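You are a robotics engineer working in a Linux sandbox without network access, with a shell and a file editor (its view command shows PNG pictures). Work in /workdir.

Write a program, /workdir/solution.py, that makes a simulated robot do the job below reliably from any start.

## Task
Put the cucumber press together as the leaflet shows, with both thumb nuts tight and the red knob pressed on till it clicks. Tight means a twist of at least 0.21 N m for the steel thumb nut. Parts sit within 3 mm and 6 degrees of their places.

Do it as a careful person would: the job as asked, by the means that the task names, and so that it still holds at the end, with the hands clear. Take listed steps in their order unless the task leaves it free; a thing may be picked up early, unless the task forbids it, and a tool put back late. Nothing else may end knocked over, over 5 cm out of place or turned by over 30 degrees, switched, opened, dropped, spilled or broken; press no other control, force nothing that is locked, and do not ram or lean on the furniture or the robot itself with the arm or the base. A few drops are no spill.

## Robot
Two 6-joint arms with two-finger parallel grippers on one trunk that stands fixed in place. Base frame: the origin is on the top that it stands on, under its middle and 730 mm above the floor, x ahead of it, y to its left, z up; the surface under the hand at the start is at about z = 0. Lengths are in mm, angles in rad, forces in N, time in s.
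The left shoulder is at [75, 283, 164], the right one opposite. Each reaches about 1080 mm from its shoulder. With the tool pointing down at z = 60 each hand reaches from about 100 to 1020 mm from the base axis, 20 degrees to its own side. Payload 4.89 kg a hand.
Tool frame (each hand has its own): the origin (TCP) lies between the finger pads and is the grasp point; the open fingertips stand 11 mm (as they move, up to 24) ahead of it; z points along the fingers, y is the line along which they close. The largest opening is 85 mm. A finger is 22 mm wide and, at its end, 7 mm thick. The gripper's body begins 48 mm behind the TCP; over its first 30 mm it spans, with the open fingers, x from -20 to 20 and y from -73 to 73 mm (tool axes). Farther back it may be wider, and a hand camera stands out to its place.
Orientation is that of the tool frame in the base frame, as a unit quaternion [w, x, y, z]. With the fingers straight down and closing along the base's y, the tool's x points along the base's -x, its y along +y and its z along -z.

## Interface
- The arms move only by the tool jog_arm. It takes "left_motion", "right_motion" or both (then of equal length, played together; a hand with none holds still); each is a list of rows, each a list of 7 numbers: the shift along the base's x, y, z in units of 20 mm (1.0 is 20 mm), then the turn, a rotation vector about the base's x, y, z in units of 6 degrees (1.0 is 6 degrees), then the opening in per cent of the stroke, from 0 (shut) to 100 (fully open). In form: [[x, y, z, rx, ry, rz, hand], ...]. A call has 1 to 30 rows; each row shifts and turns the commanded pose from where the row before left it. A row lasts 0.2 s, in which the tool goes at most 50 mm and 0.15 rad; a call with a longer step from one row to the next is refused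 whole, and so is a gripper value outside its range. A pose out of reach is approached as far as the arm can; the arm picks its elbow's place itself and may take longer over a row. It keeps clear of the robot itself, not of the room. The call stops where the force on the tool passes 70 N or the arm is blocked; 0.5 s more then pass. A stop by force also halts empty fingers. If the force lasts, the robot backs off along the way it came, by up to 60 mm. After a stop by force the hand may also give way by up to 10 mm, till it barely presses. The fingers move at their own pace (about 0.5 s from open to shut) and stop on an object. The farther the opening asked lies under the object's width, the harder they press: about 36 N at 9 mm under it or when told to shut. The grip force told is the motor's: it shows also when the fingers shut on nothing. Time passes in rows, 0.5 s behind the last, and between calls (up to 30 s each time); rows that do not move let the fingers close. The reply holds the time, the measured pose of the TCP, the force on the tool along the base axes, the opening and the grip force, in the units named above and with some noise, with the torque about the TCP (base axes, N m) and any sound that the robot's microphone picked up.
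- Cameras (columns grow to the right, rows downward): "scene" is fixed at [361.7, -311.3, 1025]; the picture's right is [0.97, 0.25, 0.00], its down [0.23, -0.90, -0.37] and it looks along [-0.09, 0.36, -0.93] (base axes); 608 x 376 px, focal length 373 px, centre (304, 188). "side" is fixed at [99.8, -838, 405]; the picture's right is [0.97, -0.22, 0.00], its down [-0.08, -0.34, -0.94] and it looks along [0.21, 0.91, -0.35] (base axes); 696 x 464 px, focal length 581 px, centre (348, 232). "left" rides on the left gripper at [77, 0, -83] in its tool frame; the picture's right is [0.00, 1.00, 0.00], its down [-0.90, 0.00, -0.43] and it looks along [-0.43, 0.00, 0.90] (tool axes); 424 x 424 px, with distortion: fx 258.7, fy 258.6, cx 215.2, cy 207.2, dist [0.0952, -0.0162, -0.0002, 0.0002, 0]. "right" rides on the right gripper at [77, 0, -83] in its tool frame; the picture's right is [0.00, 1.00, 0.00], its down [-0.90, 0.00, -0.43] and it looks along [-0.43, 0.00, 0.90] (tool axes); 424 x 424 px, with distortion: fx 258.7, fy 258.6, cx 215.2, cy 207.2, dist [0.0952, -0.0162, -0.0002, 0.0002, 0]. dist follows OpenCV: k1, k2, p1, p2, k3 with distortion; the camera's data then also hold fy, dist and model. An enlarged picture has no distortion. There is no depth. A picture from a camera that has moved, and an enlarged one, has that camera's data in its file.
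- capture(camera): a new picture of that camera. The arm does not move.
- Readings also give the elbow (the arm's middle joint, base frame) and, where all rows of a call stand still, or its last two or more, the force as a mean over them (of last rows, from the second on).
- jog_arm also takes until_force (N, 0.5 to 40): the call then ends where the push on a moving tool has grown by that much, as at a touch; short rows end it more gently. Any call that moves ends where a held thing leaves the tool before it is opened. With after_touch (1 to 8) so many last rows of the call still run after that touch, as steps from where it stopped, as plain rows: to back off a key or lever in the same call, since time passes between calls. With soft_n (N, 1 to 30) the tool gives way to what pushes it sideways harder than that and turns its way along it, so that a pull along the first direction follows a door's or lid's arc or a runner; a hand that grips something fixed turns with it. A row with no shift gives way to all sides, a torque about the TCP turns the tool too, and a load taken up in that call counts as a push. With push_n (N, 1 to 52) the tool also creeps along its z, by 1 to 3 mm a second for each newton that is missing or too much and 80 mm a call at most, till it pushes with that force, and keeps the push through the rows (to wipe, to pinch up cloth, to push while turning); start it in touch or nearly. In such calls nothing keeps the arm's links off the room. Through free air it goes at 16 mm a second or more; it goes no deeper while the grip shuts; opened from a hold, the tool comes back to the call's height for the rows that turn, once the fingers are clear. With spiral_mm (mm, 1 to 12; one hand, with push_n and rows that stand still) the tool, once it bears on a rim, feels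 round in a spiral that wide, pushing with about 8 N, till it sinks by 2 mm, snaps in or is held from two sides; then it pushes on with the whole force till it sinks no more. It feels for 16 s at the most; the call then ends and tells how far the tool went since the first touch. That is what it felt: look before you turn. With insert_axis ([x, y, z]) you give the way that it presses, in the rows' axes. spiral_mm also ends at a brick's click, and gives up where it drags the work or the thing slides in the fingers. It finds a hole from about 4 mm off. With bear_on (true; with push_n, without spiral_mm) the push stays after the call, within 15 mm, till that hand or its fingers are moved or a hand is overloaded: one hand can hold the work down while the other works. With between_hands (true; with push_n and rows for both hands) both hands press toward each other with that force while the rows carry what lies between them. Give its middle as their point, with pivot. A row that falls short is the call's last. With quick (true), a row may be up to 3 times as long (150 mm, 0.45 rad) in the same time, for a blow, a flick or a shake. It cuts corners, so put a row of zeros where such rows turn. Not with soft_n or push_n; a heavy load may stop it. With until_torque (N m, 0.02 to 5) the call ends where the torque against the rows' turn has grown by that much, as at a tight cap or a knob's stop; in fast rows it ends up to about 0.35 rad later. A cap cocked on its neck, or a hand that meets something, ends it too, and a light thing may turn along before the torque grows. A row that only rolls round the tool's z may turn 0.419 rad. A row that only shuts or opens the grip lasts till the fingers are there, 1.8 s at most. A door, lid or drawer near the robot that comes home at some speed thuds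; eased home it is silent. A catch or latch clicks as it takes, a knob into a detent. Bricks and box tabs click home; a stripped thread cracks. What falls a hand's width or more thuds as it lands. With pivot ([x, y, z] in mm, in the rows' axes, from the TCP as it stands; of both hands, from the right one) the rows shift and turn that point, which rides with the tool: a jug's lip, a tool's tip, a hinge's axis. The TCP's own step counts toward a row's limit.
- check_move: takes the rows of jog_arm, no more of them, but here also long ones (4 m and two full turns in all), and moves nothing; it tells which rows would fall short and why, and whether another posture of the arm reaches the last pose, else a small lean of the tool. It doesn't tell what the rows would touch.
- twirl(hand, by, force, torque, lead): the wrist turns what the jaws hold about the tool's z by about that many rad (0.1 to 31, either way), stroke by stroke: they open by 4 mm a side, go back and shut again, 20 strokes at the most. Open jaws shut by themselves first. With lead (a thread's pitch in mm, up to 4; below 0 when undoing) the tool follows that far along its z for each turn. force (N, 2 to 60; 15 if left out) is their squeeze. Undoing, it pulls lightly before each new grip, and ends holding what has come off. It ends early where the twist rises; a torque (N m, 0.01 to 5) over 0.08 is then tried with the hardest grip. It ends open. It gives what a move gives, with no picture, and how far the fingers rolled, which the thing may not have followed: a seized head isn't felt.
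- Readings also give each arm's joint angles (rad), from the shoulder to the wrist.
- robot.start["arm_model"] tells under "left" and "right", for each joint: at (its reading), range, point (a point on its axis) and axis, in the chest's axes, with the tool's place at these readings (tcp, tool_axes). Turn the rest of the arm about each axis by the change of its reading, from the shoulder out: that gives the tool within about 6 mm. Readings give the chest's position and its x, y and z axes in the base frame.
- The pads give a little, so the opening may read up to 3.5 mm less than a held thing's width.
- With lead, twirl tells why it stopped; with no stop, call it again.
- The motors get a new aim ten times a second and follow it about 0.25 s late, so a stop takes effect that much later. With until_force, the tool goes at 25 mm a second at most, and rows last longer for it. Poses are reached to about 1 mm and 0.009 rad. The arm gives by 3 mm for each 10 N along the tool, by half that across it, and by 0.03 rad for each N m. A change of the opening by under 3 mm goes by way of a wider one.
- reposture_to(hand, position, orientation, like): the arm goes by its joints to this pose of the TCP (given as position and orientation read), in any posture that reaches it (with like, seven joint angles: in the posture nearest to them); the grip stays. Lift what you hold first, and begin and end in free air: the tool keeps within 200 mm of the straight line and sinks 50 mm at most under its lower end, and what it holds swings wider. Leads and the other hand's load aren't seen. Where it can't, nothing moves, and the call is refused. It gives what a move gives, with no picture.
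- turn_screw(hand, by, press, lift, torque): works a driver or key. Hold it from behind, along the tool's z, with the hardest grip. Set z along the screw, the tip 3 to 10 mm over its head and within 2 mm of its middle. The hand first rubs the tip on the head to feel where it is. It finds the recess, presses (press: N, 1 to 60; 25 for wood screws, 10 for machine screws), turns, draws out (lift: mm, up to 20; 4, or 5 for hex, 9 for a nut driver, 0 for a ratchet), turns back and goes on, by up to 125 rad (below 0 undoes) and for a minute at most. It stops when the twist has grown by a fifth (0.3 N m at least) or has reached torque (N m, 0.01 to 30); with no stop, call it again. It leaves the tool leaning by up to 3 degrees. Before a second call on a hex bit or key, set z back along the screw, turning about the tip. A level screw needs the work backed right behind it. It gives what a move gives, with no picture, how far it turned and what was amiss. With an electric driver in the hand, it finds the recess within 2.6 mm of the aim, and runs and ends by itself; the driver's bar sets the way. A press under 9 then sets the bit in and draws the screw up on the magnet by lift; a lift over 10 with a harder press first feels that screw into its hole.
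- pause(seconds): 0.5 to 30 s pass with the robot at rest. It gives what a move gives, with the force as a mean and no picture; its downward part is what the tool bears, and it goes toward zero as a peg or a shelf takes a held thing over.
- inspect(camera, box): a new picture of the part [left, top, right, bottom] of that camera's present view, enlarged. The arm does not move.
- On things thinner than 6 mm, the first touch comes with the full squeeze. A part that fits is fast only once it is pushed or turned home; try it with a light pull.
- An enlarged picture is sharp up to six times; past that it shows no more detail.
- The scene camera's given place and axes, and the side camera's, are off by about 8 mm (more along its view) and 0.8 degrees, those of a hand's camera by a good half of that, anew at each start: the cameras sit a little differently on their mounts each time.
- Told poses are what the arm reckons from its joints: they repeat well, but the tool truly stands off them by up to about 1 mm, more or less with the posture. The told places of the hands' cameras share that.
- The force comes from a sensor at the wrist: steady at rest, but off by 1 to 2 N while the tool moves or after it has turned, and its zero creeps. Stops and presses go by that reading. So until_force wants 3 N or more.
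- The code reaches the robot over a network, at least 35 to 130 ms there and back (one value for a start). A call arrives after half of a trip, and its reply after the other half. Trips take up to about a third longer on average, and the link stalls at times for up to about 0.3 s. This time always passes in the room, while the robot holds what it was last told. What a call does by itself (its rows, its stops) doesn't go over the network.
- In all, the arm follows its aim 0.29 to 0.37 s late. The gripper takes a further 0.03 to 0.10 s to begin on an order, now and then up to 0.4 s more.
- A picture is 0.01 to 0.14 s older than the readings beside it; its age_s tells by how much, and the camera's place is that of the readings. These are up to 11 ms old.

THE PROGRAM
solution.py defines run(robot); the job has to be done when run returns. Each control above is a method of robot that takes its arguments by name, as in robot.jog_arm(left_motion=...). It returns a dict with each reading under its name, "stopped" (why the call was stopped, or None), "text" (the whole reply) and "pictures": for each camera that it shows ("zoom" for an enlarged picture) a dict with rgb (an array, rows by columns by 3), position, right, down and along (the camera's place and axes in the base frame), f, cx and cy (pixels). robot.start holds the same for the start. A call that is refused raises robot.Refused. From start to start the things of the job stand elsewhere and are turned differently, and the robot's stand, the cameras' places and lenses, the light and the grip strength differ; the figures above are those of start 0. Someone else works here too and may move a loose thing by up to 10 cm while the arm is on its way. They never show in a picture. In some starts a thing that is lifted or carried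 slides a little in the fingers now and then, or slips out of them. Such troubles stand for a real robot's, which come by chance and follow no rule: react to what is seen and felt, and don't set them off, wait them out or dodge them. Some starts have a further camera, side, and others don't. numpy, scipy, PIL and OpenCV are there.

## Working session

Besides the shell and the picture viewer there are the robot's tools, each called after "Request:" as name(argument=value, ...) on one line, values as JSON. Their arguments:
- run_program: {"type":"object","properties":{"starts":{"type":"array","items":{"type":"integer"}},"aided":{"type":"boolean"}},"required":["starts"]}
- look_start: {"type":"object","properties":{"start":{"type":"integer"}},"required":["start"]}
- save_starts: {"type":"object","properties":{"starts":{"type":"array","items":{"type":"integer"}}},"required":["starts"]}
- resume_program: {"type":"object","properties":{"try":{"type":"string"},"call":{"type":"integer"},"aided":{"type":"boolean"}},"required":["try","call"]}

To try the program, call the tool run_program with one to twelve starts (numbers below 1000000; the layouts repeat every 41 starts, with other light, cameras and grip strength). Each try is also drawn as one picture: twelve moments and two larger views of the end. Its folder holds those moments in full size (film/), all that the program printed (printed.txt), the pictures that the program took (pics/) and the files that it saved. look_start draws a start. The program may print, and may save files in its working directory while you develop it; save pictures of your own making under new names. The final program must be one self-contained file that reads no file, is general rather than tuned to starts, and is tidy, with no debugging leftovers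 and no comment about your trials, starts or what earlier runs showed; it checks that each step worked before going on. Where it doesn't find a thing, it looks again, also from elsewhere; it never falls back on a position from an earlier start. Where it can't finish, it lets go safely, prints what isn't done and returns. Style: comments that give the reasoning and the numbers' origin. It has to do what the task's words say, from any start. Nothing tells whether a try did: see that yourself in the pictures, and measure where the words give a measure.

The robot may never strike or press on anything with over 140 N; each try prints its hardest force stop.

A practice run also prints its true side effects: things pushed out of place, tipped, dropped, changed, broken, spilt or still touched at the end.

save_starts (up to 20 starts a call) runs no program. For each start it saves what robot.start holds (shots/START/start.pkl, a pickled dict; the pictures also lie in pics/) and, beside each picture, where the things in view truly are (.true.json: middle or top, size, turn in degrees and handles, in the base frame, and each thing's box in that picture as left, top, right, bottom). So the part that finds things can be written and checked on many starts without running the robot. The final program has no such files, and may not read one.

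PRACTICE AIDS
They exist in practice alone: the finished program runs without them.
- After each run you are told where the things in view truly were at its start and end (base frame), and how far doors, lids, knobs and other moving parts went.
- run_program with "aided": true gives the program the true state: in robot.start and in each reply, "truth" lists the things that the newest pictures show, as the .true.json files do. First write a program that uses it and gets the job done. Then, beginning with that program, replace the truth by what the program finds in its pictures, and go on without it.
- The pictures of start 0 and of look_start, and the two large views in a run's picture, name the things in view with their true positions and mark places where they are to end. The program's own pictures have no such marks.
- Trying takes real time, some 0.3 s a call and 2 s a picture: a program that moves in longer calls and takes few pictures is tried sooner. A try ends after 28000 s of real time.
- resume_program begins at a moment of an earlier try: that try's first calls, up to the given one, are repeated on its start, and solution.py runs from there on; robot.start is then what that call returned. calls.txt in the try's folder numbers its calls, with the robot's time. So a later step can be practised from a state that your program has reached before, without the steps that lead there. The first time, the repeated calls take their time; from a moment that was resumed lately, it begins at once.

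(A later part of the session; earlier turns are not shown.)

```bash
cd /workdir; sed -n 1,330p dev/src/e_job.py
```

```text
# --------------------------------------------------------------------- job

TIGHT = 0.21                    # N m, as the task asks
WIDE = (40, 0, 390, 350)        # the part of a hand camera's picture that the gripper leaves free
MIDDLE = pose((300, 0, 0))      # of the table
ROOM = (495, 450, np.inf)       # up to here an upright hand keeps off the walls ahead and on the left
# Leans of the hand, with the camera going up. At either end, the camera or the plug nears the table.
LEANS = (-0.72, -0.5, -0.3, -0.15, 0, 0.15, 0.3, 0.5, 0.72, 0.95, 1.12)


def play(part):
    """The freedom of a held part: it slides down between the pads, and a bar may pitch."""
    return (1, 0.5, 5, 0.01, 0.05, 0.01) if part.bar else (0.1, 0.3, 5, 0, 0, 0)


def squared(grip):
    """A part's pose in the tool frame once the fingers have centred it and squared it with their pads."""
    return pose(grip[:3, 3] * (1, 0, 1), (0, np.arctan2(grip[0, 2], grip[2, 2]), 0))


def leaning(place, yaw, lean):
    """A pose of the tool, leaning from straight down about the line along which it closes."""
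    return upright(place, yaw) @ pose(turn=(0, lean, 0)) @ DOWN


def overlap(part, frame, tool):
    """How far the fingertips reach below a part's top."""
    return apply(frame, part.body)[:, 2].max() - apply(tool, finger(part.width, 1))[:, 2].min()


class Job:
    def __init__(self, robot):
        readings = dict(robot.start)
        self.arms = [Arm(robot, name, readings) for name in ('right', 'left')]
        self.steps = [(part, 0.0) for part in (CUP, SHELF, STRAINER, BARREL, PLUNGER, YOKE)]
        self.steps += [(NUT, x) for x in POSTS] + [(KNOB, 0.0)]     # those of the leaflet that are still to do
        self.overview = []      # pictures that together show the whole table
        self.first = []         # the overview from before anything was moved
        self.tall = []          # places of loose things that are taller than pictures tell
        self.base = None        # pose of the press's base
        self.bias = None        # by how much the fit of the held part is off in its close-up

    # ---- looking

    def use(self, arm):
        """Make room for an arm."""
        for other in self.arms:
            if other is not arm:
                other.park()

    def survey(self, attempt):
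        """Picture the table from three places, which differ a little from one attempt to the next."""
        arm, shift = self.arms[0], (0, -40, 40)[attempt % 3]
        self.use(arm)
        arm.opening = 85.0
        self.overview = []
        for x, y, yaw in ((340, -250, -1.57), (300, 0, 1.57), (300, 290, 1.57)):
            if arm.travel(arm.within_reach(upright((x + shift, y + shift / 2, 410), yaw) @ DOWN), ALOFT):
                self.overview += [arm.picture(box) for box in ((0, 0, 260, 260), (164, 0, 424, 260))]
        self.mind_plunger()

    def mind_plunger(self):
        """Only the plunger is tall enough for a shoulder to sweep it, and its rod hardly shows."""
        self.tall = [frame[:3, 3] for frame in search(self.overview, PLUNGER)[:1]] if (PLUNGER, 0) in self.steps else []
        for arm in self.arms:
            arm.mind(self.tall)

    def look_pose(self, arm, spot, yaw, height):
        """The easiest pose at this heading with the camera about straight over a spot."""
        over = upright((*spot[:2], height), yaw) @ pose((LENS[0, 3], 0, 0)) @ DOWN
        over[:3, 3] = np.minimum(over[:3, 3], ROOM)
        away = (over[:3, 3] - arm.shoulder) * (1, 1, 0)
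        options = [arm.within_reach(pose(away / norm(away) * by) @ over) for by in (0, 30, 60, 90)]
        costs = [arm.strain(tool) + norm((tool - over)[:2, 3]) / 25 for tool in options]
        return min(costs), options[np.argmin(costs)]

    def look_over(self, arm, spot, yaw, height=CRUISE):
        """Bring the camera over a spot, as near to that heading as it can go."""
        options = [self.look_pose(arm, spot, yaw + turn, height) for turn in angles(16)]
        for cost, tool in sorted(options, key=lambda option: option[0] + 2 * abs(wrap(yaw_of(option[1]) - yaw))):
            if cost < 100 and arm.travel(tool, max(height, CRUISE)):
                return
        raise Setback(f'the {arm.name} camera cannot get over {np.round(spot[:2])}')

    def suspects(self, part):
        """Places where a part may lie, the likeliest first: where something has turned up, or where it seems to show."""
        new = sorted(newcomers(self.overview, self.first), key=partial(apart, MIDDLE))
        seen = search(self.overview, part)
        on_plate = [(abs((inv(self.base) @ frame)[:2, 3]) < PLATE.max(0)[:2]).all() for frame in seen]
        return distinct(new[:3] + [seen[index] for index in np.flatnonzero(np.logical_not(on_plate))[:3]]
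                        + [seen[index] for index in np.flatnonzero(on_plate)[:2]])

    def locate(self, arm, lies, near, yaw):
        """Look closely at a place. Returns how a part lies there, that lie's pose and a wide view; else None."""
        radius = max(norm(lie.body[:, :2], axis=1).max() for lie in lies) + 10
        room = near[:3, 3] + rings((radius, 0), (radius, lies[0].part.height))
        # The camera sees little of what is behind it, so it steps back or aside, toward the open.
        asides = [upright(near[:3, 3], yaw) @ pose(step) for step in ((-160, 0, 0), (-50, 130, 0), (-50, -130, 0))]
        self.use(arm)
        arm.opening = 85.0
        self.look_over(arm, min(asides, key=partial(apart, MIDDLE))[:3, 3], yaw, ALOFT - 20)
        slanting = arm.close_up(room)
        self.look_over(arm, near[:3, 3], yaw, ALOFT)
        found = recognise([arm.close_up(room), slanting], lies, near)
        return found and (*found, arm.picture(WIDE))

    def find_base(self, arm, x, ahead, yaw, height):
        """Locate the base, with the camera `ahead` of the point `x` on its long axis."""
        def places():
            yield self.base
            # It has been moved. Look for it from higher up and to either side, past what the hand holds.
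            for aside in (180, -180):
                self.look_over(arm, self.base[:3, 3] + aside * heading(yaw + np.pi / 2) - 100 * heading(yaw), yaw, 400)
                yield from search([arm.picture(WIDE)], BASE)[:2]

        for rough in places():
            if norm((rough - self.base)[:2, 3]) > 150:
                continue
            # It looks the same from both ends, and the posts are to keep their names.
            rough = rough @ upright((0, 0, 0), np.pi * (rough[:3, 0] @ self.base[:3, 0] < 0))
            self.look_over(arm, apply(rough, (x, 0, 0)) + ahead * heading(yaw), yaw, height)
            view = arm.close_up(apply(rough, PLATE))
            view.hide(apply(raised(rough, SHELF.seat), 1.05 * SHELF.body))
            base, share = fit([view], BASE.edges, rough, (10, 10, 0, 0, 0, 0.2), (10, 5, 2.5, 1.5))
            if share > 0.55:
                self.base = base
                return
        raise Setback('the base is not to be seen')

    def calibrate(self, arm):
        """Learn how a camera sits on its hand, from looks at one round part from all sides.

        Looks from opposite headings at two heights tell the sideways offset from the tilt;
        slanting looks give the offset along the view and the roll about it.
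        """
        self.use(arm)
        arm.opening = 85.0
        easy = arm.shoulder[:2] + (300, -380 * arm.side)
        marks = [(part, frame) for part in (CUP, BARREL, NUT) for frame in search(self.overview, part)[:1]]
        for part, frame in sorted(marks, key=lambda mark: norm(mark[1][:2, 3] - easy)):
            middle, sights = middle_of(part.edges[0][0]), []
            for roll, height, ahead, aside in (
                    (-1.57, 400, 0, 0), (-1.57, 190, 0, 0), (-1.57, ALOFT, 260, 0), (0, ALOFT, 60, 190),
                    (0, ALOFT, 60, -190), (1.57, ALOFT, 260, 0), (1.57, 190, 0, 0), (1.57, 400, 0, 0)):
                yaw = arm.posture(frame @ DOWN).swing + roll
                try:
                    self.look_over(arm, apply(upright(frame[:3, 3], yaw), (-ahead, aside, 0)), yaw, height)
                except Setback:
                    continue
                view = arm.close_up(apply(frame, 1.3 * part.body))
                fits = [fit([view], part.edges, rough, (15, 15, 15, 0, 0, 0), (6, 3, 2, 1, 1))
                        for rough in spot(view, part.lies[0])]
                seen, share = max(fits, key=lambda result: result[1], default=(None, 0))
                if share > 0.65:
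                    sights.append((view, view.project(apply(seen, middle))))
                if not sights:
                    break
            if len(sights) >= 6 and np.sort(arm.camera.calibrate(sights, apply(frame, middle)))[-2] < 1.5:
                return
        raise Setback(f'the {arm.name} camera could not be calibrated')

    # ---- picking up

    def risk(self, tool, opening, close=None):
        """A cost for the things that the hand may meet in this pose. A close view overrules the overview."""
        points = apply(tool, [hand(opening, margin) for margin in (2, 8, 16)])
        taken = occupied(self.overview, points)
        if close:
            taken = occupied([close], points, taken)
        # Most things are under 35 mm high; the press is not, and its posts are too thin to show.
        solid = (abs(apply(inv(self.base), points)) < (80, 32, 185)).all(-1)
        for place in self.tall:
            solid |= (abs(points - place) < (10, 10, PLUNGER.height + 5)).all(-1)
        likely = np.interp(points[..., 2], (30, 40, 100, 130), (1, 0.15, 0.15, 0.02))
        return (taken * likely + 3 * solid).sum(1) @ (1, 0.2, 0.07)

    def grasps(self, arm, part, frame, close=None):
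        """Tool poses in which an arm may grip a part where it lies, with their costs, the best first."""
        axis, options = frame[:3, 2], []
        if part.bar:
            yaws = yaw_of(frame) + angles(2)
        else:
            yaws = np.arctan2(axis[1], axis[0]) + angles(2) if norm(axis[:2]) > 0.15 else angles(24)
        # A fallen part is taken in the middle of the pads, 10 mm from their tips.
        height, depth = (part.tips, 0) if tilt_of(frame) < 1 else (part.waist, 10)
        for yaw in yaws:
            along = np.arctan2(axis @ heading(yaw), axis[2])
            for lean in {np.clip(along, LEANS[0], LEANS[-1]), *LEANS}:
                tool = leaning(apply(frame, (0, 0, height)), yaw, lean) @ pose((0, 0, depth - fingertip(part.width)))
                tool = raised(tool, max(1.5 - apply(tool, finger(part.width, 1))[:, 2].min(), 0))
                # A grip that is not along the part's axis serves only to stand it somewhere else,
                # and no straighter than the hand can lean there.
                back = wrap(lean - along)
                cost = max(arm.strain(tool), arm.strain(raised(tool, 50))) + 6 * (abs(back) > 0.01) + 5 * abs(lean)
                cost += 20 * abs(back - np.clip(back, LEANS[0], LEANS[-1])) + 0.1 * abs(wrap(yaw - yaw_of(arm.aim)))
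                if cost < 100:
                    options.append((cost + self.risk(tool, part.width + 16, close), tool))
        return sorted(options, key=lambda option: option[0])

    def examine(self, lies, near):
        """Look at a supposed part. Returns how it lies, that lie's pose, an arm and its grip on it; else None."""
        part, frame, arms, best, least = lies[0].part, near, list(self.arms), None, np.inf
        while True:
            # An arm grips only what its own camera has seen. The other looks too if it may do clearly better.
            hopes = [(*option, arm) for arm in arms for option in self.grasps(arm, part, frame)[:1]]
            hope, tool, arm = min(hopes, key=lambda option: option[0], default=(np.inf, None, None))
            found = hope + 3 < least and self.locate(arm, lies, near, yaw_of(tool))
            if not found:
                return best
            lie, near, close = found
            frame = near @ lie.pose
            arms.remove(arm)
            for cost, tool in self.grasps(arm, part, frame, close)[:30]:
                if cost < least and arm.can_follow(arm.route(tool, CRUISE)):
                    best, least = (lie, near, arm, tool), cost

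    def pick(self, lies):
        """Find a part that lies in one of these ways and lift it; returns the arm that holds it."""
        part = lies[0].part
        found = next(filter(None, (self.examine(lies, near) for near in self.suspects(part))), None)
        if not found:
            raise Setback(f'the {part.name} was not found within reach')
        lie, frame, arm, tool = found
        above = raised(tool, overlap(part, frame @ lie.pose, tool) + 12)
        self.use(arm)
        arm.opening = part.width + 16
        if not arm.travel(above):
            raise Setback(f'the {part.name} is out of reach')
        seen, share = fit([arm.close_up(apply(frame, lie.body))], lie.edges, frame, (10, 10, 0, 0, 0, 0.2 * lie.oblong))
        if share < 0.35 or apart(seen, frame) > 3:
            raise Setback(f'the {part.name} has been moved')
        self.grab(arm, part, frame @ lie.pose, tool)
        for view in self.overview + self.first:
            view.hide(apply(frame, lie.body))
        arm.move(above, 10)
        return arm

    def grab(self, arm, part, frame, tool):
        """Lower the open fingers round a part and shut them."""
        if not (arm.move(raised(tool, 5), 4, until_force=6) and arm.move(tool, 2, until_force=6)):
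            if arm.tool[2, 3] > tool[2, 3] + 4:
                raise Setback(f'the fingers met something beside the {part.name}')
            arm.move(raised(arm.aim, 1.5))
        arm.open_to(part.width + 4)
        grip = inv(arm.tool) @ frame
        arm.open_to(0)
        if abs(arm.read('width') - part.width) > 4:
            arm.open_to(part.width + 16)
            raise Setback(f'the {part.name} is not between the fingers')
        arm.grip = squared(grip)
        # Here its pose is known, so this close-up shows by how much such a fit is off.
        frame = arm.tool @ arm.grip
        seen, _ = fit([arm.close_up(apply(frame, part.body))], part.close_edges, frame, play(part), (2, 1.2, 0.8))
        arm.part, self.bias = part, inv(frame) @ seen

    def gauge(self, arm):
        """Measure anew how the held part sits in the fingers; returns its pose."""
        part, frame = arm.part, arm.tool @ arm.grip
        # It may be anywhere between the deepest grip and the fingertips.
        least, most = np.array([part.tips, part.height]) + fingertip(part.width) - arm.grip[2, 3]
        view = arm.close_up(apply(frame, np.concatenate([part.body, part.body - (0, 0, most)])), held=True)
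        pitches = (0, -0.06, 0.06, -0.12, 0.12, -0.2, 0.2) if part.bar else (0,)
        guesses = [raised(frame, -drop) @ pose(turn=(0, pitch, 0)) @ self.bias
                   for drop in (0, *np.arange(least, most - 1, 3)) for pitch in pitches]
        seen, share = best_fit([view], part.close_edges, guesses, play(part))
        seen = seen @ inv(self.bias)
        # Under 1.2 mm, a change is rather the fit's noise than a slide.
        moved = norm(apply(seen, part.body) - apply(frame, part.body), axis=1).max() > 1.2
        if share > 0.45 and moved and least - 3 < (frame - seen)[2, 3] < most:
            arm.grip = squared(inv(arm.tool) @ seen)
        return arm.tool @ arm.grip

    def let_go(self, arm):
        part, arm.part = arm.part, None
        arm.open_to(part.width + 12)
        arm.move(raised(arm.aim, overlap(part, arm.aim @ arm.grip, arm.aim) + 10), 12)

    def carry_height(self, arm):
        """A TCP height at which the held part clears the press by 25 mm."""
        return max(CRUISE, 195 + norm(arm.grip[:3, 3]))

    def set_down(self, arm):
        """Put the held part on a free spot that is easy to reach, as upright as the hand can lean.

        A part that lay on its head is then on its side or tips onto its foot.
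        """
        part = arm.part
        lean = np.clip(np.arctan2(arm.grip[0, 2], -arm.grip[2, 2]), LEANS[0], LEANS[-1])
        tool = leaning((0, 0, 0), 0, lean)
        body = apply(tool @ arm.grip, part.body)
        lowest = min(body[:, 2].min(), apply(tool, hand(part.width, 0))[:, 2].min())
        tool = inv(pose((*middle_of(body)[:2], lowest))) @ tool
        spots = grid(np.arange(160, 431, 30), np.arange(-270, 271, 30))
        disc = np.concatenate([rings((radius, 0)) for radius in range(5, 126, 10)])
        # The wooden rests hardly show, but the first overview has the parts that lay on them.
        taken = occupied(self.overview, spots[:, None] + disc) | occupied(self.first, spots[:, None] + disc)
        rooms = np.where(taken, norm(disc, axis=1), 130).min(1) - part.body[:, 0].max()
        options = []
        for index, yaw in product(np.argsort(-rooms)[:40], angles(12)):
            goal = upright(spots[index], yaw) @ tool
            cost = arm.strain(goal) + self.arms[0].strain(upright(spots[index] + (0, 0, 30)) @ DOWN)
            if cost < 100:
                options.append((cost + self.risk(goal, part.width + 12) + 200 / max(rooms[index], 1), goal))
        for _, goal in sorted(options, key=lambda option: option[0])[:60]:
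            if arm.way(goal, self.carry_height(arm)) and arm.travel(raised(goal, 35), self.carry_height(arm)):
                arm.move(raised(goal, -4), 1.5, until_force=5)
                return self.let_go(arm)
        raise Setback(f'there is no room to set the {part.name} down')

    # ---- putting together

    def sight(self, arm, under, x):
        """The level place and the heading of a part on the press, or of the studs, from straight above."""
        frame = raised(self.base, under.seat)
        if under is BASE:
            edges = [STUDS[POSTS.index(x)]] if x else STUDS
            views = [arm.close_up(apply(frame, edge[0])) for edge in edges]
            freedom = (1.5, 1.5, 0.5, 0, 0, 0.02 * arm.part.bar)
        else:
            edges = PIN if under is PLUNGER else under.close_edges[:2]
            views = [arm.close_up(apply(frame, rings((30, under.height)) if under.bar else edges[0][0]))]
            freedom = (2, 2, 0.5, 0, 0, 0)
        seen, share = best_fit(views, edges, around(frame, 2, 4), freedom)
        if share < 0.5:
            raise Setback(f'the seat of the {arm.part.name} is not to be seen')
        return upright(apply(seen, (x, 0, 0)) * (1, 1, 0), yaw_of(seen))

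    def seats(self, arm, x, yaw):
        """The poses to which the held part is to be lowered in turn, from a fresh look at what it goes onto."""
        part, height = arm.part, self.carry_height(arm)
```

```bash
cd /workdir; sed -n 331,700p dev/src/e_job.py; cat dev/wrap.py dev/sab.py dev/p5.py dev/build.py dev/L
```

```text
        if part.bar:
            # Held crosswise and off to the side, a bar leaves both studs in view.
            yaw = min(yaw - np.pi / 2, yaw + np.pi / 2,
                      key=lambda yaw: self.look_pose(arm, self.base[:3, 3], yaw, ALOFT)[0])
            height = ALOFT
        self.find_base(arm, x, 12 * part.bar, yaw, height)
        under = {STRAINER: SHELF, BARREL: STRAINER, PLUNGER: BARREL, KNOB: PLUNGER}.get(part, BASE)
        seat = raised(self.sight(arm, under, x), part.seat)
        if part is not YOKE:
            return [seat]
        # The stack has play, so the yoke first catches the plunger's rod and then draws it between the studs.
        return [upright((*self.sight(arm, PLUNGER, x)[:2, 3], STUD_TOP - 0.5), yaw_of(seat)), seat]

    def place(self, arm, x):
        """Carry the held part to the press and put it on."""
        part = arm.part
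        if tilt_of(DOWN @ arm.grip) > 0.1:
            raise Setback(f'the {part.name} has to be stood up and gripped anew')
        # At 0.7 rad to the line of the posts, neither the knuckles nor the camera meet them.
        turns = angles(2) if part.bar else np.array((-0.7, 0.7, np.pi - 0.7, np.pi + 0.7))

        def tool(turn):
            return self.base @ upright((x, 0, part.seat), turn) @ inv(arm.grip)

        def strain(turn):
            look = self.look_pose(arm, tool(turn)[:3, 3], yaw_of(tool(turn)), self.carry_height(arm))[0]
            return max(arm.strain(tool(turn)), arm.strain(raised(tool(turn), 195 - part.seat))) + 0.3 * min(look, 5)

        turn = next((turn for turn in sorted(turns, key=strain) if strain(turn) < (4 if arm.side > 0 else 100)
                     and arm.way(tool(turn), self.carry_height(arm))), None)
        if turn is None:
            raise Setback(f'the {part.name} has to be set down for the other hand')
        seats = [seat @ upright((0, 0, 0), turn) for seat in self.seats(arm, x, yaw_of(self.base) + turn)]
        if not arm.travel(raised(seats[0], part.entry + 22 - seats[0][2, 3]) @ inv(arm.grip), self.carry_height(arm)):
            raise Setback('the press is out of reach')
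        for seat in seats:
            self.insert(arm, seat)
        self.let_go(arm)

    def insert(self, arm, seat):
        """Lower the held part onto its seat. Where it stands up on something, feel round for the way in."""
        part = arm.part
        for either in self.arms:
            either.clicked = False
        above = (self.gauge(arm) - seat)[2, 3]
        # The fits leave 0.5 to 0.75 mm of play and have chamfers, hence steps of 1.2 mm.
        for offset in [(0, 0, 0), (0, 0, 0), *(1.2 * heading(angles(6))), *(2.4 * heading(angles(6) + 0.5))]:
            home = pose(offset) @ seat @ inv(arm.grip)
            # Where the fingertips would land first, the part drops the last few millimetres by itself.
            lowest = max(part.floor + fingertip(part.width) - home[2, 3], -3)
            arm.move(raised(home, above), 2, until_force=8)
            if arm.move(raised(home, min(above, max(lowest, 0) + 8)), 3, until_force=8):
                arm.move(raised(home, lowest), 1.5, until_force=8)
            above = (self.gauge(arm) - seat)[2, 3]
            if above < max(lowest, 0) + (6 if part is KNOB else 2):
                return
            arm.move(raised(arm.aim, 5), 2.5, until_force=10)
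            above = (self.gauge(arm) - seat)[2, 3]
        arm.move(raised(arm.aim, part.entry - seat[2, 3] - above + 10), 3, until_force=10)
        raise Setback(f'the {part.name} does not go home')

    def seated(self, arm, part, x):
        """The pose of a part on the press, from a slanting look and one from above; None unless it is home."""
        seat, yaw, views = self.base @ pose((x, 0, part.seat)), yaw_of(arm.aim), []
        edges = PIN if part is PLUNGER else part.close_edges
        arm.opening = 85.0
        for aside in (110, 0):
            self.look_over(arm, seat[:3, 3] - aside * heading(yaw), yaw)
            views.append(arm.close_up(apply(seat, edges[0][0])))
        # A nut may be anywhere on its thread.
        drops = (0, 4, 8) if part is NUT else (0, -5, -10)
        frame, share = best_fit(views, edges, [guess for drop in drops for guess in around(raised(seat, -drop), 2)],
                                (3, 3, 5, 0.03, 0.03, 0.03 * part.bar) if part is not PLUNGER else (3, 3, 5, 0, 0, 0))
        off = (frame - seat)[:3, 3]
        # The empty seat has edges too, but not in the part's colour.
        there = share > 0.6 and (STEEL in part.edges[0][1:] or support(views, part.edges, frame, [0]) > 0.25)
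        home = norm(off[:2]) < 6 and off[2] < (6 if part is KNOB else 3) and tilt_of(frame) < 0.1
        return frame if there and home else None

    def reach_over(self, tool):
        """Bring an arm to an upright pose at whatever heading suits it; returns the arm."""
        for arm in self.arms:
            self.use(arm)
            for roll in (0, -0.8, 0.8, -1.6, 1.6):
                goal = upright(tool[:3, 3], arm.posture(tool).swing + roll) @ DOWN
                if arm.strain(goal) < 10 and arm.travel(goal):
                    return arm
        raise Setback('the press is out of reach')

    def tighten(self, nut):
        """Run a nut down its stud and tighten it."""
        reach = NUT.tips + fingertip(NUT.width)
        arm = self.reach_over(upright(nut[:3, 3] + (0, 0, reach + 25)) @ DOWN)
        arm.opening = NUT.width + 10
        middle = upright(nut[:3, 3] + (0, 0, reach), yaw_of(arm.aim)) @ DOWN
        if not arm.move(middle, 4, until_force=6):
            raise Setback('the fingers met something beside the thumb nut')
        back, ahead = (next((by for by in (2.4, 1.8, 1.2, 0.6) if arm.can_follow(helix(middle, way * (by + 0.1)))), 0)
                       for way in (-1, 1))
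        stroke = back + ahead
        if stroke < 1.2:
            raise Setback('there is no room to turn the thumb nut')
        sink, before = LEAD * stroke / (2 * np.pi), np.inf
        centre = yaw_of(middle) + (back - ahead) / 2

        def roll_to(end):
            frames = helix(arm.aim, end * stroke / 2 - wrap(centre - yaw_of(arm.aim)))
            arm.follow(frames + frames[-1:])

        roll_to(1)
        # The 8 mm of thread take 40 rad; it may take another turn to catch.
        for _ in range(int(50 / stroke) + 8):
            # Pictures from both ends of the way back show how far down the nut is, and whether the press has crept.
            views = [arm.close_up(apply(nut, NUT.body))]
            roll_to(-1)
            views.append(arm.close_up(apply(nut, NUT.body)))
            nut, share = fit(views, NUT.close_edges[:1], nut, (3, 3, 3, 0, 0, 0), (2.5, 1.5, 1, 0.8))
            if share < 0.4:
                raise Setback('the thumb nut is not on its stud')
            foot = max(nut[2, 3], NUT_HOME)
            arm.move(upright((*nut[:2, 3], foot + reach), yaw_of(middle) + back) @ DOWN, 3)
            if before - nut[2, 3] > 0.3 * sink:
                # So light a grip slips on the nut once it bears, and cannot spin the press.
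                arm.open_to(NUT.width - 3)
                arm.follow(helix(arm.aim, stroke, min(sink, foot - NUT_HOME)))
                arm.open_to(NUT.width + 10)
            elif self.twist(arm) >= TIGHT:
                arm.move(raised(arm.aim, 30), 12)
                if foot > NUT_HOME + 2.5:
                    raise Setback('the thumb nut binds before it is down')
                return
            else:
                roll_to(1)
            before = nut[2, 3]
        raise Setback('the thumb nut does not get tight')

    def twist(self, arm):
        """Turn the nut between the open fingers with the hardest grip; returns the twist that it stood."""
        # The sensor's zero shifts as the wrist rolls, so take it at both ends of the turn.
        step, count = 0.04, 29
        start = arm.aim
        arm.follow(helix(start, step * count))
        last = arm.read('moment')[2]
        arm.follow(helix(arm.aim, -step * count))
        zeros = np.linspace(arm.read('moment')[2], last, count + 1)[1:]
        arm.open_to(0)
        # The pads pass on most as they climb the nut's knurls, which come every 0.52 rad; the turn
        # covers two of them. The readings chatter by 0.06 N m, so three are taken together. From
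        # about 0.35 N m on the press would turn on the table, so 0.28 is enough.
        twists, best = [], 0.0
        for zero in zeros:
            arm.follow(helix(arm.aim, step))
            twists.append(arm.read('moment')[2] - zero)
            best = max(best, sum(twists[-3:]) / 3)
            if best > 0.28:
                break
        arm.open_to(NUT.width + 10)
        return best

    def press_knob(self, knob):
        """Push the knob home with the shut fingertips, harder each time until it has clicked."""
        tool = upright((*knob[:2, 3], KNOB.seat + KNOB.height + fingertip(0))) @ DOWN
        arm = self.reach_over(raised(tool, 25))
        arm.open_to(0)
        top = arm.aim
        for force in (15, 30, 40):
            arm.move(raised(top, -45), 1.5, until_force=force)
            arm.move(top, 8)
            if any(arm.clicked for arm in self.arms):
                return
        raise Setback('the knob has not clicked')

    # ---- the whole job

    def withdraw(self):
        """Hands empty, open and up."""
        for arm in self.arms:
            if arm.part:
                self.set_down(arm)
            if arm.opening == 0:
                arm.open_to(10)
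            if arm.aim[2, 3] < ALOFT - 5:
                arm.move(arm.within_reach(raised(arm.aim, ALOFT - arm.aim[2, 3])))

    def prepare(self, attempt):
        """Look over the table, calibrate both hand cameras and find the base."""
        if not attempt:
            # The hands start close together, so each first draws back to its own side.
            for arm in self.arms:
                arm.move(raised(arm.aim, 420 - arm.aim[2, 3]), 40)
            for arm in sorted(self.arms, key=lambda arm: arm.side * arm.aim[1, 3]):
                arm.travel(upright((420, 280, 450) if arm.side > 0 else (400, -230, 420)) @ DOWN, 420)
        self.survey(attempt)
        self.first = self.overview
        for arm in self.arms:
            self.calibrate(arm)
        self.base = next(iter(search(self.overview, BASE)), None)
        if self.base is None:
            raise Setback('the base was not found')
        self.find_base(self.arms[-1], 0, -40, yaw_of(self.arms[-1].aim), ALOFT)

    def fit_part(self, part, x, attempt):
        """One step of the leaflet. A later attempt begins with a fresh look at the table and the press."""
        frame = None
        if attempt:
            self.survey(attempt)
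            self.find_base(self.arms[0], 0, -40, yaw_of(self.arms[0].aim), ALOFT)
            frame = self.seated(self.arms[0], part, x)
        if frame is None:
            arm = self.pick(part.lies if attempt else part.lies[:1])
            self.place(arm, x)
            frame = self.seated(arm, part, x)
        if frame is None:
            raise Setback(f'the {part.name} does not sit right')
        if part is NUT:
            self.tighten(upright(frame[:3, 3]))
        elif part is KNOB:
            self.press_knob(frame)

    def persist(self, step):
        """Try a step until it has worked, ten times at most."""
        for attempt in range(10):
            try:
                if attempt:
                    self.withdraw()
                step(attempt)
                return True
            except Setback as setback:
                print(f'Setback: {setback}.')
        return False


def run(robot):
    job = Job(robot)
    if job.persist(job.prepare):
        while job.steps and job.persist(partial(job.fit_part, *job.steps[0])):
            job.steps.pop(0)
            job.mind_plunger()
    if not job.persist(lambda attempt: job.withdraw()):
        print('Not done: the hands are not clear.')
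    if job.steps:
        print('Not done:', ', '.join(part.name for part, _ in job.steps))
# ======== dev wrapper
import pickle,time,traceback,sys
np.set_printoptions(precision=2,suppress=True,linewidth=250)
_L=open('log.txt','w');_S={'n':0,'t':0,'truth':{},'fits':[],'views':{}}
def log(*a): _print(*a,file=_L,flush=True)
_print=print
def print(*a):
    _print('[%d]'%_S['n'],*a);log('PRINT',*a);_S['t']+=1
    if _S['t']>=globals().get('_MAXP',99): raise SystemError('dev abort')
class _Robot:
    def __init__(s,r): s.r=r;s.start=r.start;s.Refused=r.Refused
    def __getattr__(s,name):
        def f(**k):
            _S['n']+=1
            try: o=getattr(s.r,name)(**k)
            except Exception as e: log(_S['n'],name,'REFUSED',e);raise
            extra=[l for l in o['text'].split('\n') if not l.startswith(("hardest","stops so",'left_','right_','chest','time','left joints','right joints','head pan'))]
            if 'leant' in o['text']: _print('[%d] ARM'%_S['n'],[l for l in extra if 'leant' in l][0][4:])
            h=k.get('hand') or k.get('camera') or ('left' if 'left_motion' in k else 'right' if 'right_motion' in k else _S.get('h','right'));_S['h']=h
            who='<'.join(f.name for f in traceback.extract_stack()[-2:-8:-1] if f.name not in('call','follow','run','fit_part','g','_run','<module>','<genexpr>'))[:44]
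            if name=='check_move':
                if 'fall short' in o['text']: log(_S['n'],'check',h[0],who,o['text'][:260].replace('\n',' '))
            elif name in('inspect','capture'): _S['truth'][_S['n']]=o.get('truth');_S['pic']=_S['n']
            elif 'quiet' in _S: _S['quiet'].append(round(o[h+'_moment'][2]*100))
            else: log(_S['n'],'%.0fs'%o['time'],name[:5],h[0],who,'n%d'%len(k.get(h+'_motion',[])),o[h+'_position'],'F',o[h+'_contact_force'],'M',o[h+'_moment'],'w',o[h+'_width'],o[h+'_grasp_force'],'ey%.0f'%o['left_elbow'][1],' '.join(extra).replace("the force on the tool changed by as much as was asked; the commanded pose now lies on the row's line, as far along as the tool got",'TOUCH')[:400])
            return o
        return f
_vi=View.__init__
def _vinit(s,picture,camera):
    _vi(s,picture,camera);s.n=_S.get('pic');_S['views'][s.n]=({k:v for k,v in picture.items() if k!='rgb'},_S['h'],s.clear)
View.__init__=_vinit
_fit=fit;_best=best_fit
def _ename(edges):
    for k,v in globals().items():
        if isinstance(v,Part) and any(e.edges[0][0] is edges[0][0] for e in [v,*v.lies]): return k
    return 'PIN' if edges[0][0] is PIN[0][0] else 'STUDS'
def _logfit(who,views,edges,guess,freedom,fr,q):
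    d=inv(guess)@fr;T=_S['truth'].get(views[-1].n);e='';nm=_ename(edges)
    if T:
        key={'STRAINER':'funnel','PIN':'plunger','STUDS':'press base','BASE':'press base'}.get(nm,nm.lower())
        T=[t for t in T if t['name'].endswith(key)]
        if T: t=min(T,key=lambda t:norm(fr[:2,3]-t['centre'][:2]));hh={'PIN':94,'STUDS':153,'BASE':153}.get(nm) or globals()[nm].height;e='ERR %s tilt %s/%.1f'%((apply(fr,(0,0,hh/2))-t['centre']).round(1),t['tilt'],np.degrees(tilt_of(fr)))
    log('   FIT',who,nm,[v.n for v in views],'q%.2f'%q,fr[:3,3].round(1),'d',d[:3,3].round(1),np.degrees(turn_of(d)).round(1),e)
    _S['fits'].append(dict(who=who,name=nm,views=[v.n for v in views],guess=guess,frame=fr,q=q,mount=views[0].camera.mount,freedom=freedom,edges=edges))
def fit(views,edges,guess,freedom,*a,**k):
    fr,q=_fit(views,edges,guess,freedom,*a,**k);who=sys._getframe(1).f_code.co_name
    if who not in('recognise','search','best_fit','<listcomp>'): _logfit(who,views,edges,guess,freedom,fr,q)
    return fr,q
def best_fit(views,edges,guesses,freedom):
    fr,q=_best(views,edges,guesses,freedom);_logfit(sys._getframe(1).f_code.co_name,views,edges,guesses[0],freedom,fr,q);return fr,q
_cal=Camera.calibrate
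def _calib(s,*a):
    r=_cal(s,*a);log('   MOUNT',s.mount[:3,3],np.degrees(turn_of(s.mount)),'miss',r);return r
Camera.calibrate=_calib
_tw=Job.twist
def twist(s,arm):
    _S['quiet']=[];r=_tw(s,arm);log('   TWIST %.2f'%r,_S.pop('quiet'));return r
Job.twist=twist
_search=search
def search(views,part,*a):
    t=time.process_time();r=_search(views,part,*a);log('   SEARCH',part.name,[v.n for v in views],[f[:3,3].round() for f in r[:4]],'%.1fs'%(time.process_time()-t));return r
_rec=recognise
def recognise(views,lies,near):
    r=_rec(views,lies,near);P=lies[0].part;key={'strainer':'funnel'}.get(P.name,P.name.split()[-1]);T=_S['truth'].get(views[0].n) or []
    t=min(T,key=lambda t:norm(near[:2,3]-t['centre'][:2])-30*t['name'].endswith(key)) if T else None
    s='' if not t else 'TRUE %s %s tilt %s'%(t['name'],t['centre'],t.get('tilt'))
    if r:
        f=r[1]@r[0].pose;E=[*r[0].edges,*r[0].details];s='tilt %.0f q%.2f %s '%(np.degrees(tilt_of(f)),_fit(views,E,r[1],(.1,.1,.1,0,0,0),(1.5,))[1],apply(f,(0,0,P.height/2)).round(1))+s
    log('   RECOG',P.name,[v.n for v in views],near[:2,3].round(),'' if r else 'NONE',s)
    _S.setdefault('recs',[]).append(dict(name=P.name,n=len(lies),views=[v.n for v in views],near=near,mount=views[0].camera.mount,true=t))
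    if r: _S['fits'].append(dict(who='recog',name=_ename(E),views=[v.n for v in views],frame=r[1],q=0,mount=views[0].camera.mount,edges=E))
    return r
_new=newcomers
def newcomers(a,b):
    r=_new(a,b)
    if r: log('   NEW',[f[:2,3].round() for f in r])
    return r
_grab=Job.grab
def grab(s,arm,part,frame,tool):
    log('   GRASP',part.name,arm.name,'lean %.2f roll %.2f'%(np.arcsin(tool[2,0]),wrap(yaw_of(tool)-arm.posture(tool).swing)));return _grab(s,arm,part,frame,tool)
Job.grab=grab
_run=run
def run(robot):
    t=time.time()
    try: _run(_Robot(robot));_print('END')
    except Exception: log(traceback.format_exc());_print(traceback.format_exc()[-200:] if 'dev abort' not in traceback.format_exc()[-30:] else 'abort')
    finally:
        _S['views']={k:(p,h,np.packbits(c),c.shape) for k,(p,h,c) in _S['views'].items()}
        pickle.dump(_S,open('rec.pkl','wb'));log('real %.0f s, cpu %.0f'%(time.time()-t,time.process_time()))
# practice only: let each part fall once, tilted, on its way to the press
import zlib
_place=Job.place;_done=set();_MAXP=45
def place(s,arm,x):
    part=arm.part
    if (part.name,x) in _done: return _place(s,arm,x)
    _done.add((part.name,x));rng=np.random.default_rng(zlib.crc32(str((arm.robot.start['right_position'],part.name,x)).encode()))
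    for _ in range(400):
        sp=np.array([rng.uniform(170,420),rng.uniform(-280,280),0]);yaw=arm.posture(upright(sp)@DOWN).swing+rng.choice([-1,1])*rng.uniform(1.8,2.5)
        if norm((sp-s.base[:3,3])[:2])<140 or occupied(s.overview,sp+rings((10,0),(30,0),(50,0))).any(): continue
        g=upright(sp+(0,0,215),yaw)@DOWN;g2=g@pose(turn=(0,-rng.uniform(1.0,1.9)*(.2 if part.bar else 1),0))
        if arm.strain(g)<5 and s.risk(g2,60)<1.5 and arm.posture(g2).leftmost<480 and arm.can_follow(arm.route(g,260)+line(g,g2,20)): break
    else: return _place(s,arm,x)
    arm.travel(g,s.carry_height(arm));arm.move(g2);arm.part=None;arm.open_to(85);arm.move(g)
    raise Setback('DROP '+part.name)
Job.place=place
_p0=_print
def _print(*a,**k):
    if not k and len(a)>1:
        t=' '.join(map(str,a))
        for u,v in(('Setback: ',''),('the ',''),('has to be stood up and gripped anew','UP'),('was not found within reach','LOST'),('thumb ',''),('juice ',''),(' out of hand','')): t=t.replace(u,v)
        return _p0(t,end=' ')
    _p0(*a,**k)
_MAXP=5
import glob,sys
def src(pat='*'): return ''.join(open(f).read() for f in sorted(glob.glob(f'/workdir/dev/src/{pat}.py')))
if __name__=='__main__':
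    s=src()
    for f in sys.argv[1:]: s+='\n'+open(f).read()
    open('/workdir/solution.py','w').write(s);compile(s,'s','exec');print(s.count('\n'),'lines')
#!/bin/bash
# usage: L run from to
awk -v a=${2:-0} -v b=${3:-99999} '{if($1 ~ /^[0-9]+$/) n=$1; if(n>=a&&n<=b) print}' /workdir/runs/$1/log.txt | sed 's/jog_a //; s/ ey[0-9]*//; s/stopped in row//; s/(right hand)://; s/(left hand)://; s/, /,/g; s/  */ /g' | cut -c1-${4:-210}
```

```bash
cd /workdir; cat runs/024_start24/printed.txt | head -c 2500; echo; grep -n "REFUSED" runs/024_start24/log.txt | head -5 | cut -c1-300; dev/L 024_start24 470 510 200
```

```text
[106] DROP cup. [234] right camera cannot get over [-68. 279.]. [319] DROP shelf. [466] right camera cannot get over [  1. 409.]. [502] robot refused a call (row 1 steps farther than a row can; nothing moved). [538] robot refused a call (row 1 steps farther than a row can; nothing moved). [574] robot refused a call (row 1 steps farther than a row can; nothing moved). [610] robot refused a call (row 1 steps farther than a row can; nothing moved). [646] robot refused a call (row 1 steps farther than a row can; nothing moved). [682] robot refused a call (row 1 steps farther than a row can; nothing moved). [718] robot refused a call (row 1 steps farther than a row can; nothing moved). [754] robot refused a call (row 1 steps farther than a row can; nothing moved). [790] robot refused a call (row 1 steps farther than a row can; nothing moved). [791] Not done: strainer, barrel, plunger, yoke, nut, nut, knob END

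438:502 jog_arm REFUSED row 1 steps farther than a row can; nothing moved
475:538 jog_arm REFUSED row 1 steps farther than a row can; nothing moved
512:574 jog_arm REFUSED row 1 steps farther than a row can; nothing moved
549:610 jog_arm REFUSED row 1 steps farther than a row can; nothing moved
586:646 jog_arm REFUSED row 1 steps farther than a row can; nothing moved
470 check r can_follow<way<travel<survey right hand would fall short: row 1 (row 1: the arm would meet the other arm; short by 20.0 mm and 0.0 rad; another posture of the arm reaches the last pose)
471 check r can_follow<way<travel<survey right hand would fall short: row 1 (row 1: the arm would meet the other arm; short by 20.0 mm and 0.0 rad; another posture of the arm reaches the last pose)
472 check r can_follow<way<travel<survey right hand would fall short: row 1 (row 1: the arm would meet the other arm; short by 20.0 mm and 0.0 rad; another posture of the arm reaches the last pose)
473 check r can_follow<way<travel<survey right hand would fall short: row 1 (row 1: the arm would meet the other arm; short by 20.0 mm and 0.0 rad; another posture of the arm reaches the last pose)
 SEARCH plunger [] [] 0.0s
474 check r can_follow<way<travel<look_over<find_base right hand would fall short: row 1 (row 1: the arm would meet the other arm; short by 20.0 mm and 0.0 rad; another posture of the arm reaches the 
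475 check r can_follow<way<travel<look_over<find_base right hand would fall short: row 1 (row 1: the arm would meet the other arm; short by 20.0 mm and 0.0 rad; another posture of the arm reaches the 
476 check r can_follow<way<travel<look_over<find_base right hand would fall short: row 1 (row 1: the arm would meet the other arm; short by 20.0 mm and 0.0 rad; another posture of the arm reaches the 
477 check r can_follow<way<travel<look_over<find_base right hand would fall short: row 1 (row 1: the arm would meet the other arm; short by 20.0 mm and 0.0 rad; another posture of the arm reaches the 
478 check r can_follow<way<travel<look_over<find_base right hand would fall short: row 1 (row 1: the arm would meet the other arm; short by 20.0 mm and 0.0 rad; another posture of the arm reaches the 
479 check r can_follow<way<travel<look_over<find_base right hand would fall short: row 1 (row 1: the arm would meet the other arm; short by 20.0 mm and 0.0 rad; another posture of the arm reaches the 
480 check r can_follow<way<travel<look_over<find_base right hand would fall short: row 1 (row 1: the arm would meet the other arm; short by 20.0 mm and 0.0 rad; another posture of the arm reaches the 
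481 check r can_follow<way<travel<look_over<find_base right hand would fall short: row 1 (row 1: the arm would meet the other arm; short by 20.0 mm and 0.0 rad; another posture of the arm reaches the 
482 check r can_follow<way<travel<look_over<find_base right hand would fall short: row 1 (row 1: the arm would meet the other arm; short by 20.0 mm and 0.0 rad; another posture of the arm reaches the 
483 check r can_follow<way<travel<look_over<find_base right hand would fall short: row 1 (row 1: the arm would meet the other arm; short by 20.0 mm and 0.0 rad; another posture of the arm reaches the 
484 check r can_follow<way<travel<look_over<find_base right hand would fall short: row 1 (row 1: the arm would meet the other arm; short by 20.0 mm and 0.0 rad; another posture of the arm reaches the 
485 check r can_follow<way<travel<look_over<find_base right hand would fall short: row 1 (row 1: the arm would meet the other arm; short by 20.0 mm and 0.0 rad; another posture of the arm reaches the 
486 check r can_follow<way<travel<look_over<find_base right hand would fall short: row 1 (row 1: the arm would meet the other arm; short by 20.0 mm and 0.0 rad; another posture of the arm reaches the 
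487 check r can_follow<way<travel<look_over<find_base right hand would fall short: row 1 (row 1: the arm would meet the other arm; short by 20.0 mm and 0.0 rad; another posture of the arm reaches the 
488 check r can_follow<way<travel<look_over<find_base right hand would fall short: row 1 (row 1: the arm would meet the other arm; short by 20.0 mm and 0.0 rad; another posture of the arm reaches the 
489 check r can_follow<way<travel<look_over<find_base right hand would fall short: row 1 (row 1: the arm would meet the other arm; short by 20.0 mm and 0.0 rad; another posture of the arm reaches the 
490 check r can_follow<way<travel<look_over<find_base right hand would fall short: row 1 (row 1: the arm would meet the other arm; short by 20.0 mm and 0.0 rad; another posture of the arm reaches the 
491 check r can_follow<way<travel<look_over<find_base right hand would fall short: row 1 (row 1: the arm would meet the other arm; short by 20.0 mm and 0.0 rad; another posture of the arm reaches the 
492 check r can_follow<way<travel<look_over<find_base right hand would fall short: row 1 (row 1: the arm would meet the other arm; short by 20.0 mm and 0.0 rad; another posture of the arm reaches the 
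493 check r can_follow<way<travel<look_over<find_base right hand would fall short: row 1 (row 1: the arm would meet the other arm; short by 20.0 mm and 0.0 rad; another posture of the arm reaches the 
494 check r can_follow<way<travel<look_over<find_base right hand would fall short: row 1 (row 1: the arm would meet the other arm; short by 20.0 mm and 0.0 rad; another posture of the arm reaches the 
495 check r can_follow<way<travel<look_over<find_base right hand would fall short: row 1 (row 1: the arm would meet the other arm; short by 20.0 mm and 0.0 rad; another posture of the arm reaches the 
496 check r can_follow<way<travel<look_over<find_base right hand would fall short: row 1 (row 1: the arm would meet the other arm; short by 20.0 mm and 0.0 rad; another posture of the arm reaches the 
497 check r can_follow<way<travel<look_over<find_base right hand would fall short: row 1 (row 1: the arm would meet the other arm; short by 20.0 mm and 0.0 rad; another posture of the arm reaches the 
498 check r can_follow<way<travel<look_over<find_base right hand would fall short: row 1 (row 1: the arm would meet the other arm; short by 20.0 mm and 0.0 rad; another posture of the arm reaches the 
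499 check r can_follow<way<travel<look_over<find_base right hand would fall short: row 1 (row 1: the arm would meet the other arm; short by 20.0 mm and 0.0 rad; another posture of the arm reaches the 
501 582s r travel<look_over<find_base n30 [113.4,373.4,275.0] F [0.6,0.8,-0.1] M [-0.1,0.08,0.01] w 85.1 0.0 right hand out of reach,approached as far as the arm can: row 1 (row 1: the arm would meet 
502 jog_arm REFUSED row 1 steps farther than a row can; nothing moved
PRINT Setback: the robot refused a call (row 1 steps farther than a row can; nothing moved).
503 583s r move<withdraw<persist n1 [113.4,373.4,275.0] F [0.7,0.8,-0.6] M [-0.11,0.09,0.01] w 85.1 0.1 right hand out of reach,approached as far as the arm can: row 1 (row 1: the arm would meet the o
504 check r can_follow<way<travel<survey right hand would fall short: row 1 (row 1: the arm would meet the other arm; short by 20.0 mm and 0.0 rad; another posture of the arm reaches the last pose)
505 check r can_follow<way<travel<survey right hand would fall short: row 1 (row 1: the arm would meet the other arm; short by 20.0 mm and 0.0 rad; another posture of the arm reaches the last pose)
506 check r can_follow<way<travel<survey right hand would fall short: row 1 (row 1: the arm would meet the other arm; short by 20.0 mm and 0.0 rad; another posture of the arm reaches the last pose)
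507 check r can_follow<way<travel<survey right hand would fall short: row 1 (row 1: the arm would meet the other arm; short by 20.0 mm and 0.0 rad; another posture of the arm reaches the last pose)
508 check r can_follow<way<travel<survey right hand would fall short: row 1 (row 1: the arm would meet the other arm; short by 20.0 mm and 0.0 rad; another posture of the arm reaches the last pose)
509 check r can_follow<way<travel<survey right hand would fall short: row 1 (row 1: the arm would meet the other arm; short by 20.0 mm and 0.0 rad; another posture of the arm reaches the last pose)
 SEARCH plunger [] [] 0.0s
510 check r can_follow<way<travel<look_over<find_base right hand would fall short: row 1 (row 1: the arm would meet the other arm; short by 20.0 mm and 0.0 rad; another posture of the arm reaches the 
```

```bash
cd /workdir; dev/L 024_start17 405 445 220
```

```text
405 599s r travel<park<use<locate n18 [119.9,-129.0,693.9] F [-0.3,0.1,-0.2] M [-0.02,-0.04,-0.02] w 85.3 0.0 
407 603s l travel<look_over<locate<examine n16 [211.1,29.5,275.0] F [-1.6,0.1,1.2] M [-0.06,-0.28,-0.01] w 85.3 0.0 
410 606s l travel<look_over<locate<examine n7 [310.9,-21.0,295.6] F [-1.4,0.1,0.8] M [-0.07,-0.25,-0.03] w 85.3 0.0 
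 RECOG strainer [411,408] [331. 54.] NONE TRUE juice cup [320.0,-45.0,25.0] tilt 0
413 612s l travel<park<use<locate n17 [120.4,130.2,693.9] F [-3.7,2.3,-1.9] M [-0.35,-0.52,-0.04] w 85.3 0.1 
415 617s r travel<look_over<locate<examine n19 [476.9,-192.6,275.2] F [-0.1,0.4,0.2] M [-0.04,-0.01,-0.01] w 85.3 0.0 
418 619s r travel<look_over<locate<examine n4 [494.8,-178.2,294.5] F [-0.3,0.4,-0.4] M [-0.06,-0.04,-0.03] w 85.3 0.0 
 RECOG strainer [419,416] [ 596. -253.] NONE TRUE steel thumb nut [433.0,-358.0,8.0] tilt 0
421 624s r travel<look_over<locate<examine n13 [494.5,156.4,274.8] F [-0.3,0.0,0.1] M [0.01,-0.03,-0.03] w 85.3 0.1 
424 627s r travel<look_over<locate<examine n11 [494.5,247.9,294.7] F [0.0,0.8,0.3] M [-0.09,0.01,0.01] w 85.3 0.0 
 RECOG strainer [425,422] [632. 227.] NONE TRUE cucumber press leaflet [605.0,1.0,133.0] tilt 0
427 636s r travel<look_over<locate<examine n22 [318.6,-366.8,274.9] F [0.7,1.2,1.2] M [-0.13,0.15,0.03] w 85.3 0.0 
430 638s r travel<look_over<locate<examine n8 [398.2,-505.3,295.0] F [0.2,1.2,0.8] M [-0.11,0.07,0.04] w 85.3 0.0 
 RECOG strainer [431,428] [ 361. -439.] tilt 144 q0.96 [ 363. -438.8 25.9] TRUE strainer funnel [359.0,-443.0,17.0] tilt 36
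433 check r can_follow<examine<pick right hand would fall short: row 24 (row 24: the arm would meet the robot's body; short by 12.0 mm and 0.0 rad; no clear posture reaches the last pose from here; it does with the tool 
434 check r can_follow<examine<pick right hand would fall short: row 24 (row 24: the arm would meet the robot's body; short by 20.0 mm and 0.0 rad; no clear posture reaches the last pose from here; it does with the tool 
437 647s r travel<pick<persist n23 [358.6,-442.9,76.8] F [0.3,0.2,0.2] M [-0.04,0.04,-0.01] w 74.5 0.0 
 FIT pick STRAINER [438] q0.68 [ 355.8 -446.9 14. ] d [-1.2 -1.3 0. ] [-0. 0. -0.] ERR [3. 3.2 9.9] tilt 36/35.9
 GRASP strainer right lean -0.30 roll 1.68
439 650s r move<grab<grab<pick n11 [358.4,-443.0,42.7] F [-0.5,1.2,2.4] M [-0.14,-0.08,-0.03] w 74.5 0.4 11 TOUCH
PRINT Setback: the fingers met something beside the strainer.
440 653s r move<withdraw<persist n11 [358.8,-442.0,294.2] F [0.2,0.0,-0.4] M [0.02,0.02,-0.01] w 74.5 0.0 
442 659s r travel<survey<persist n24 [378.7,-229.4,408.8] F [-0.1,-0.1,1.7] M [0.06,0.04,0.04] w 85.3 0.1 
```

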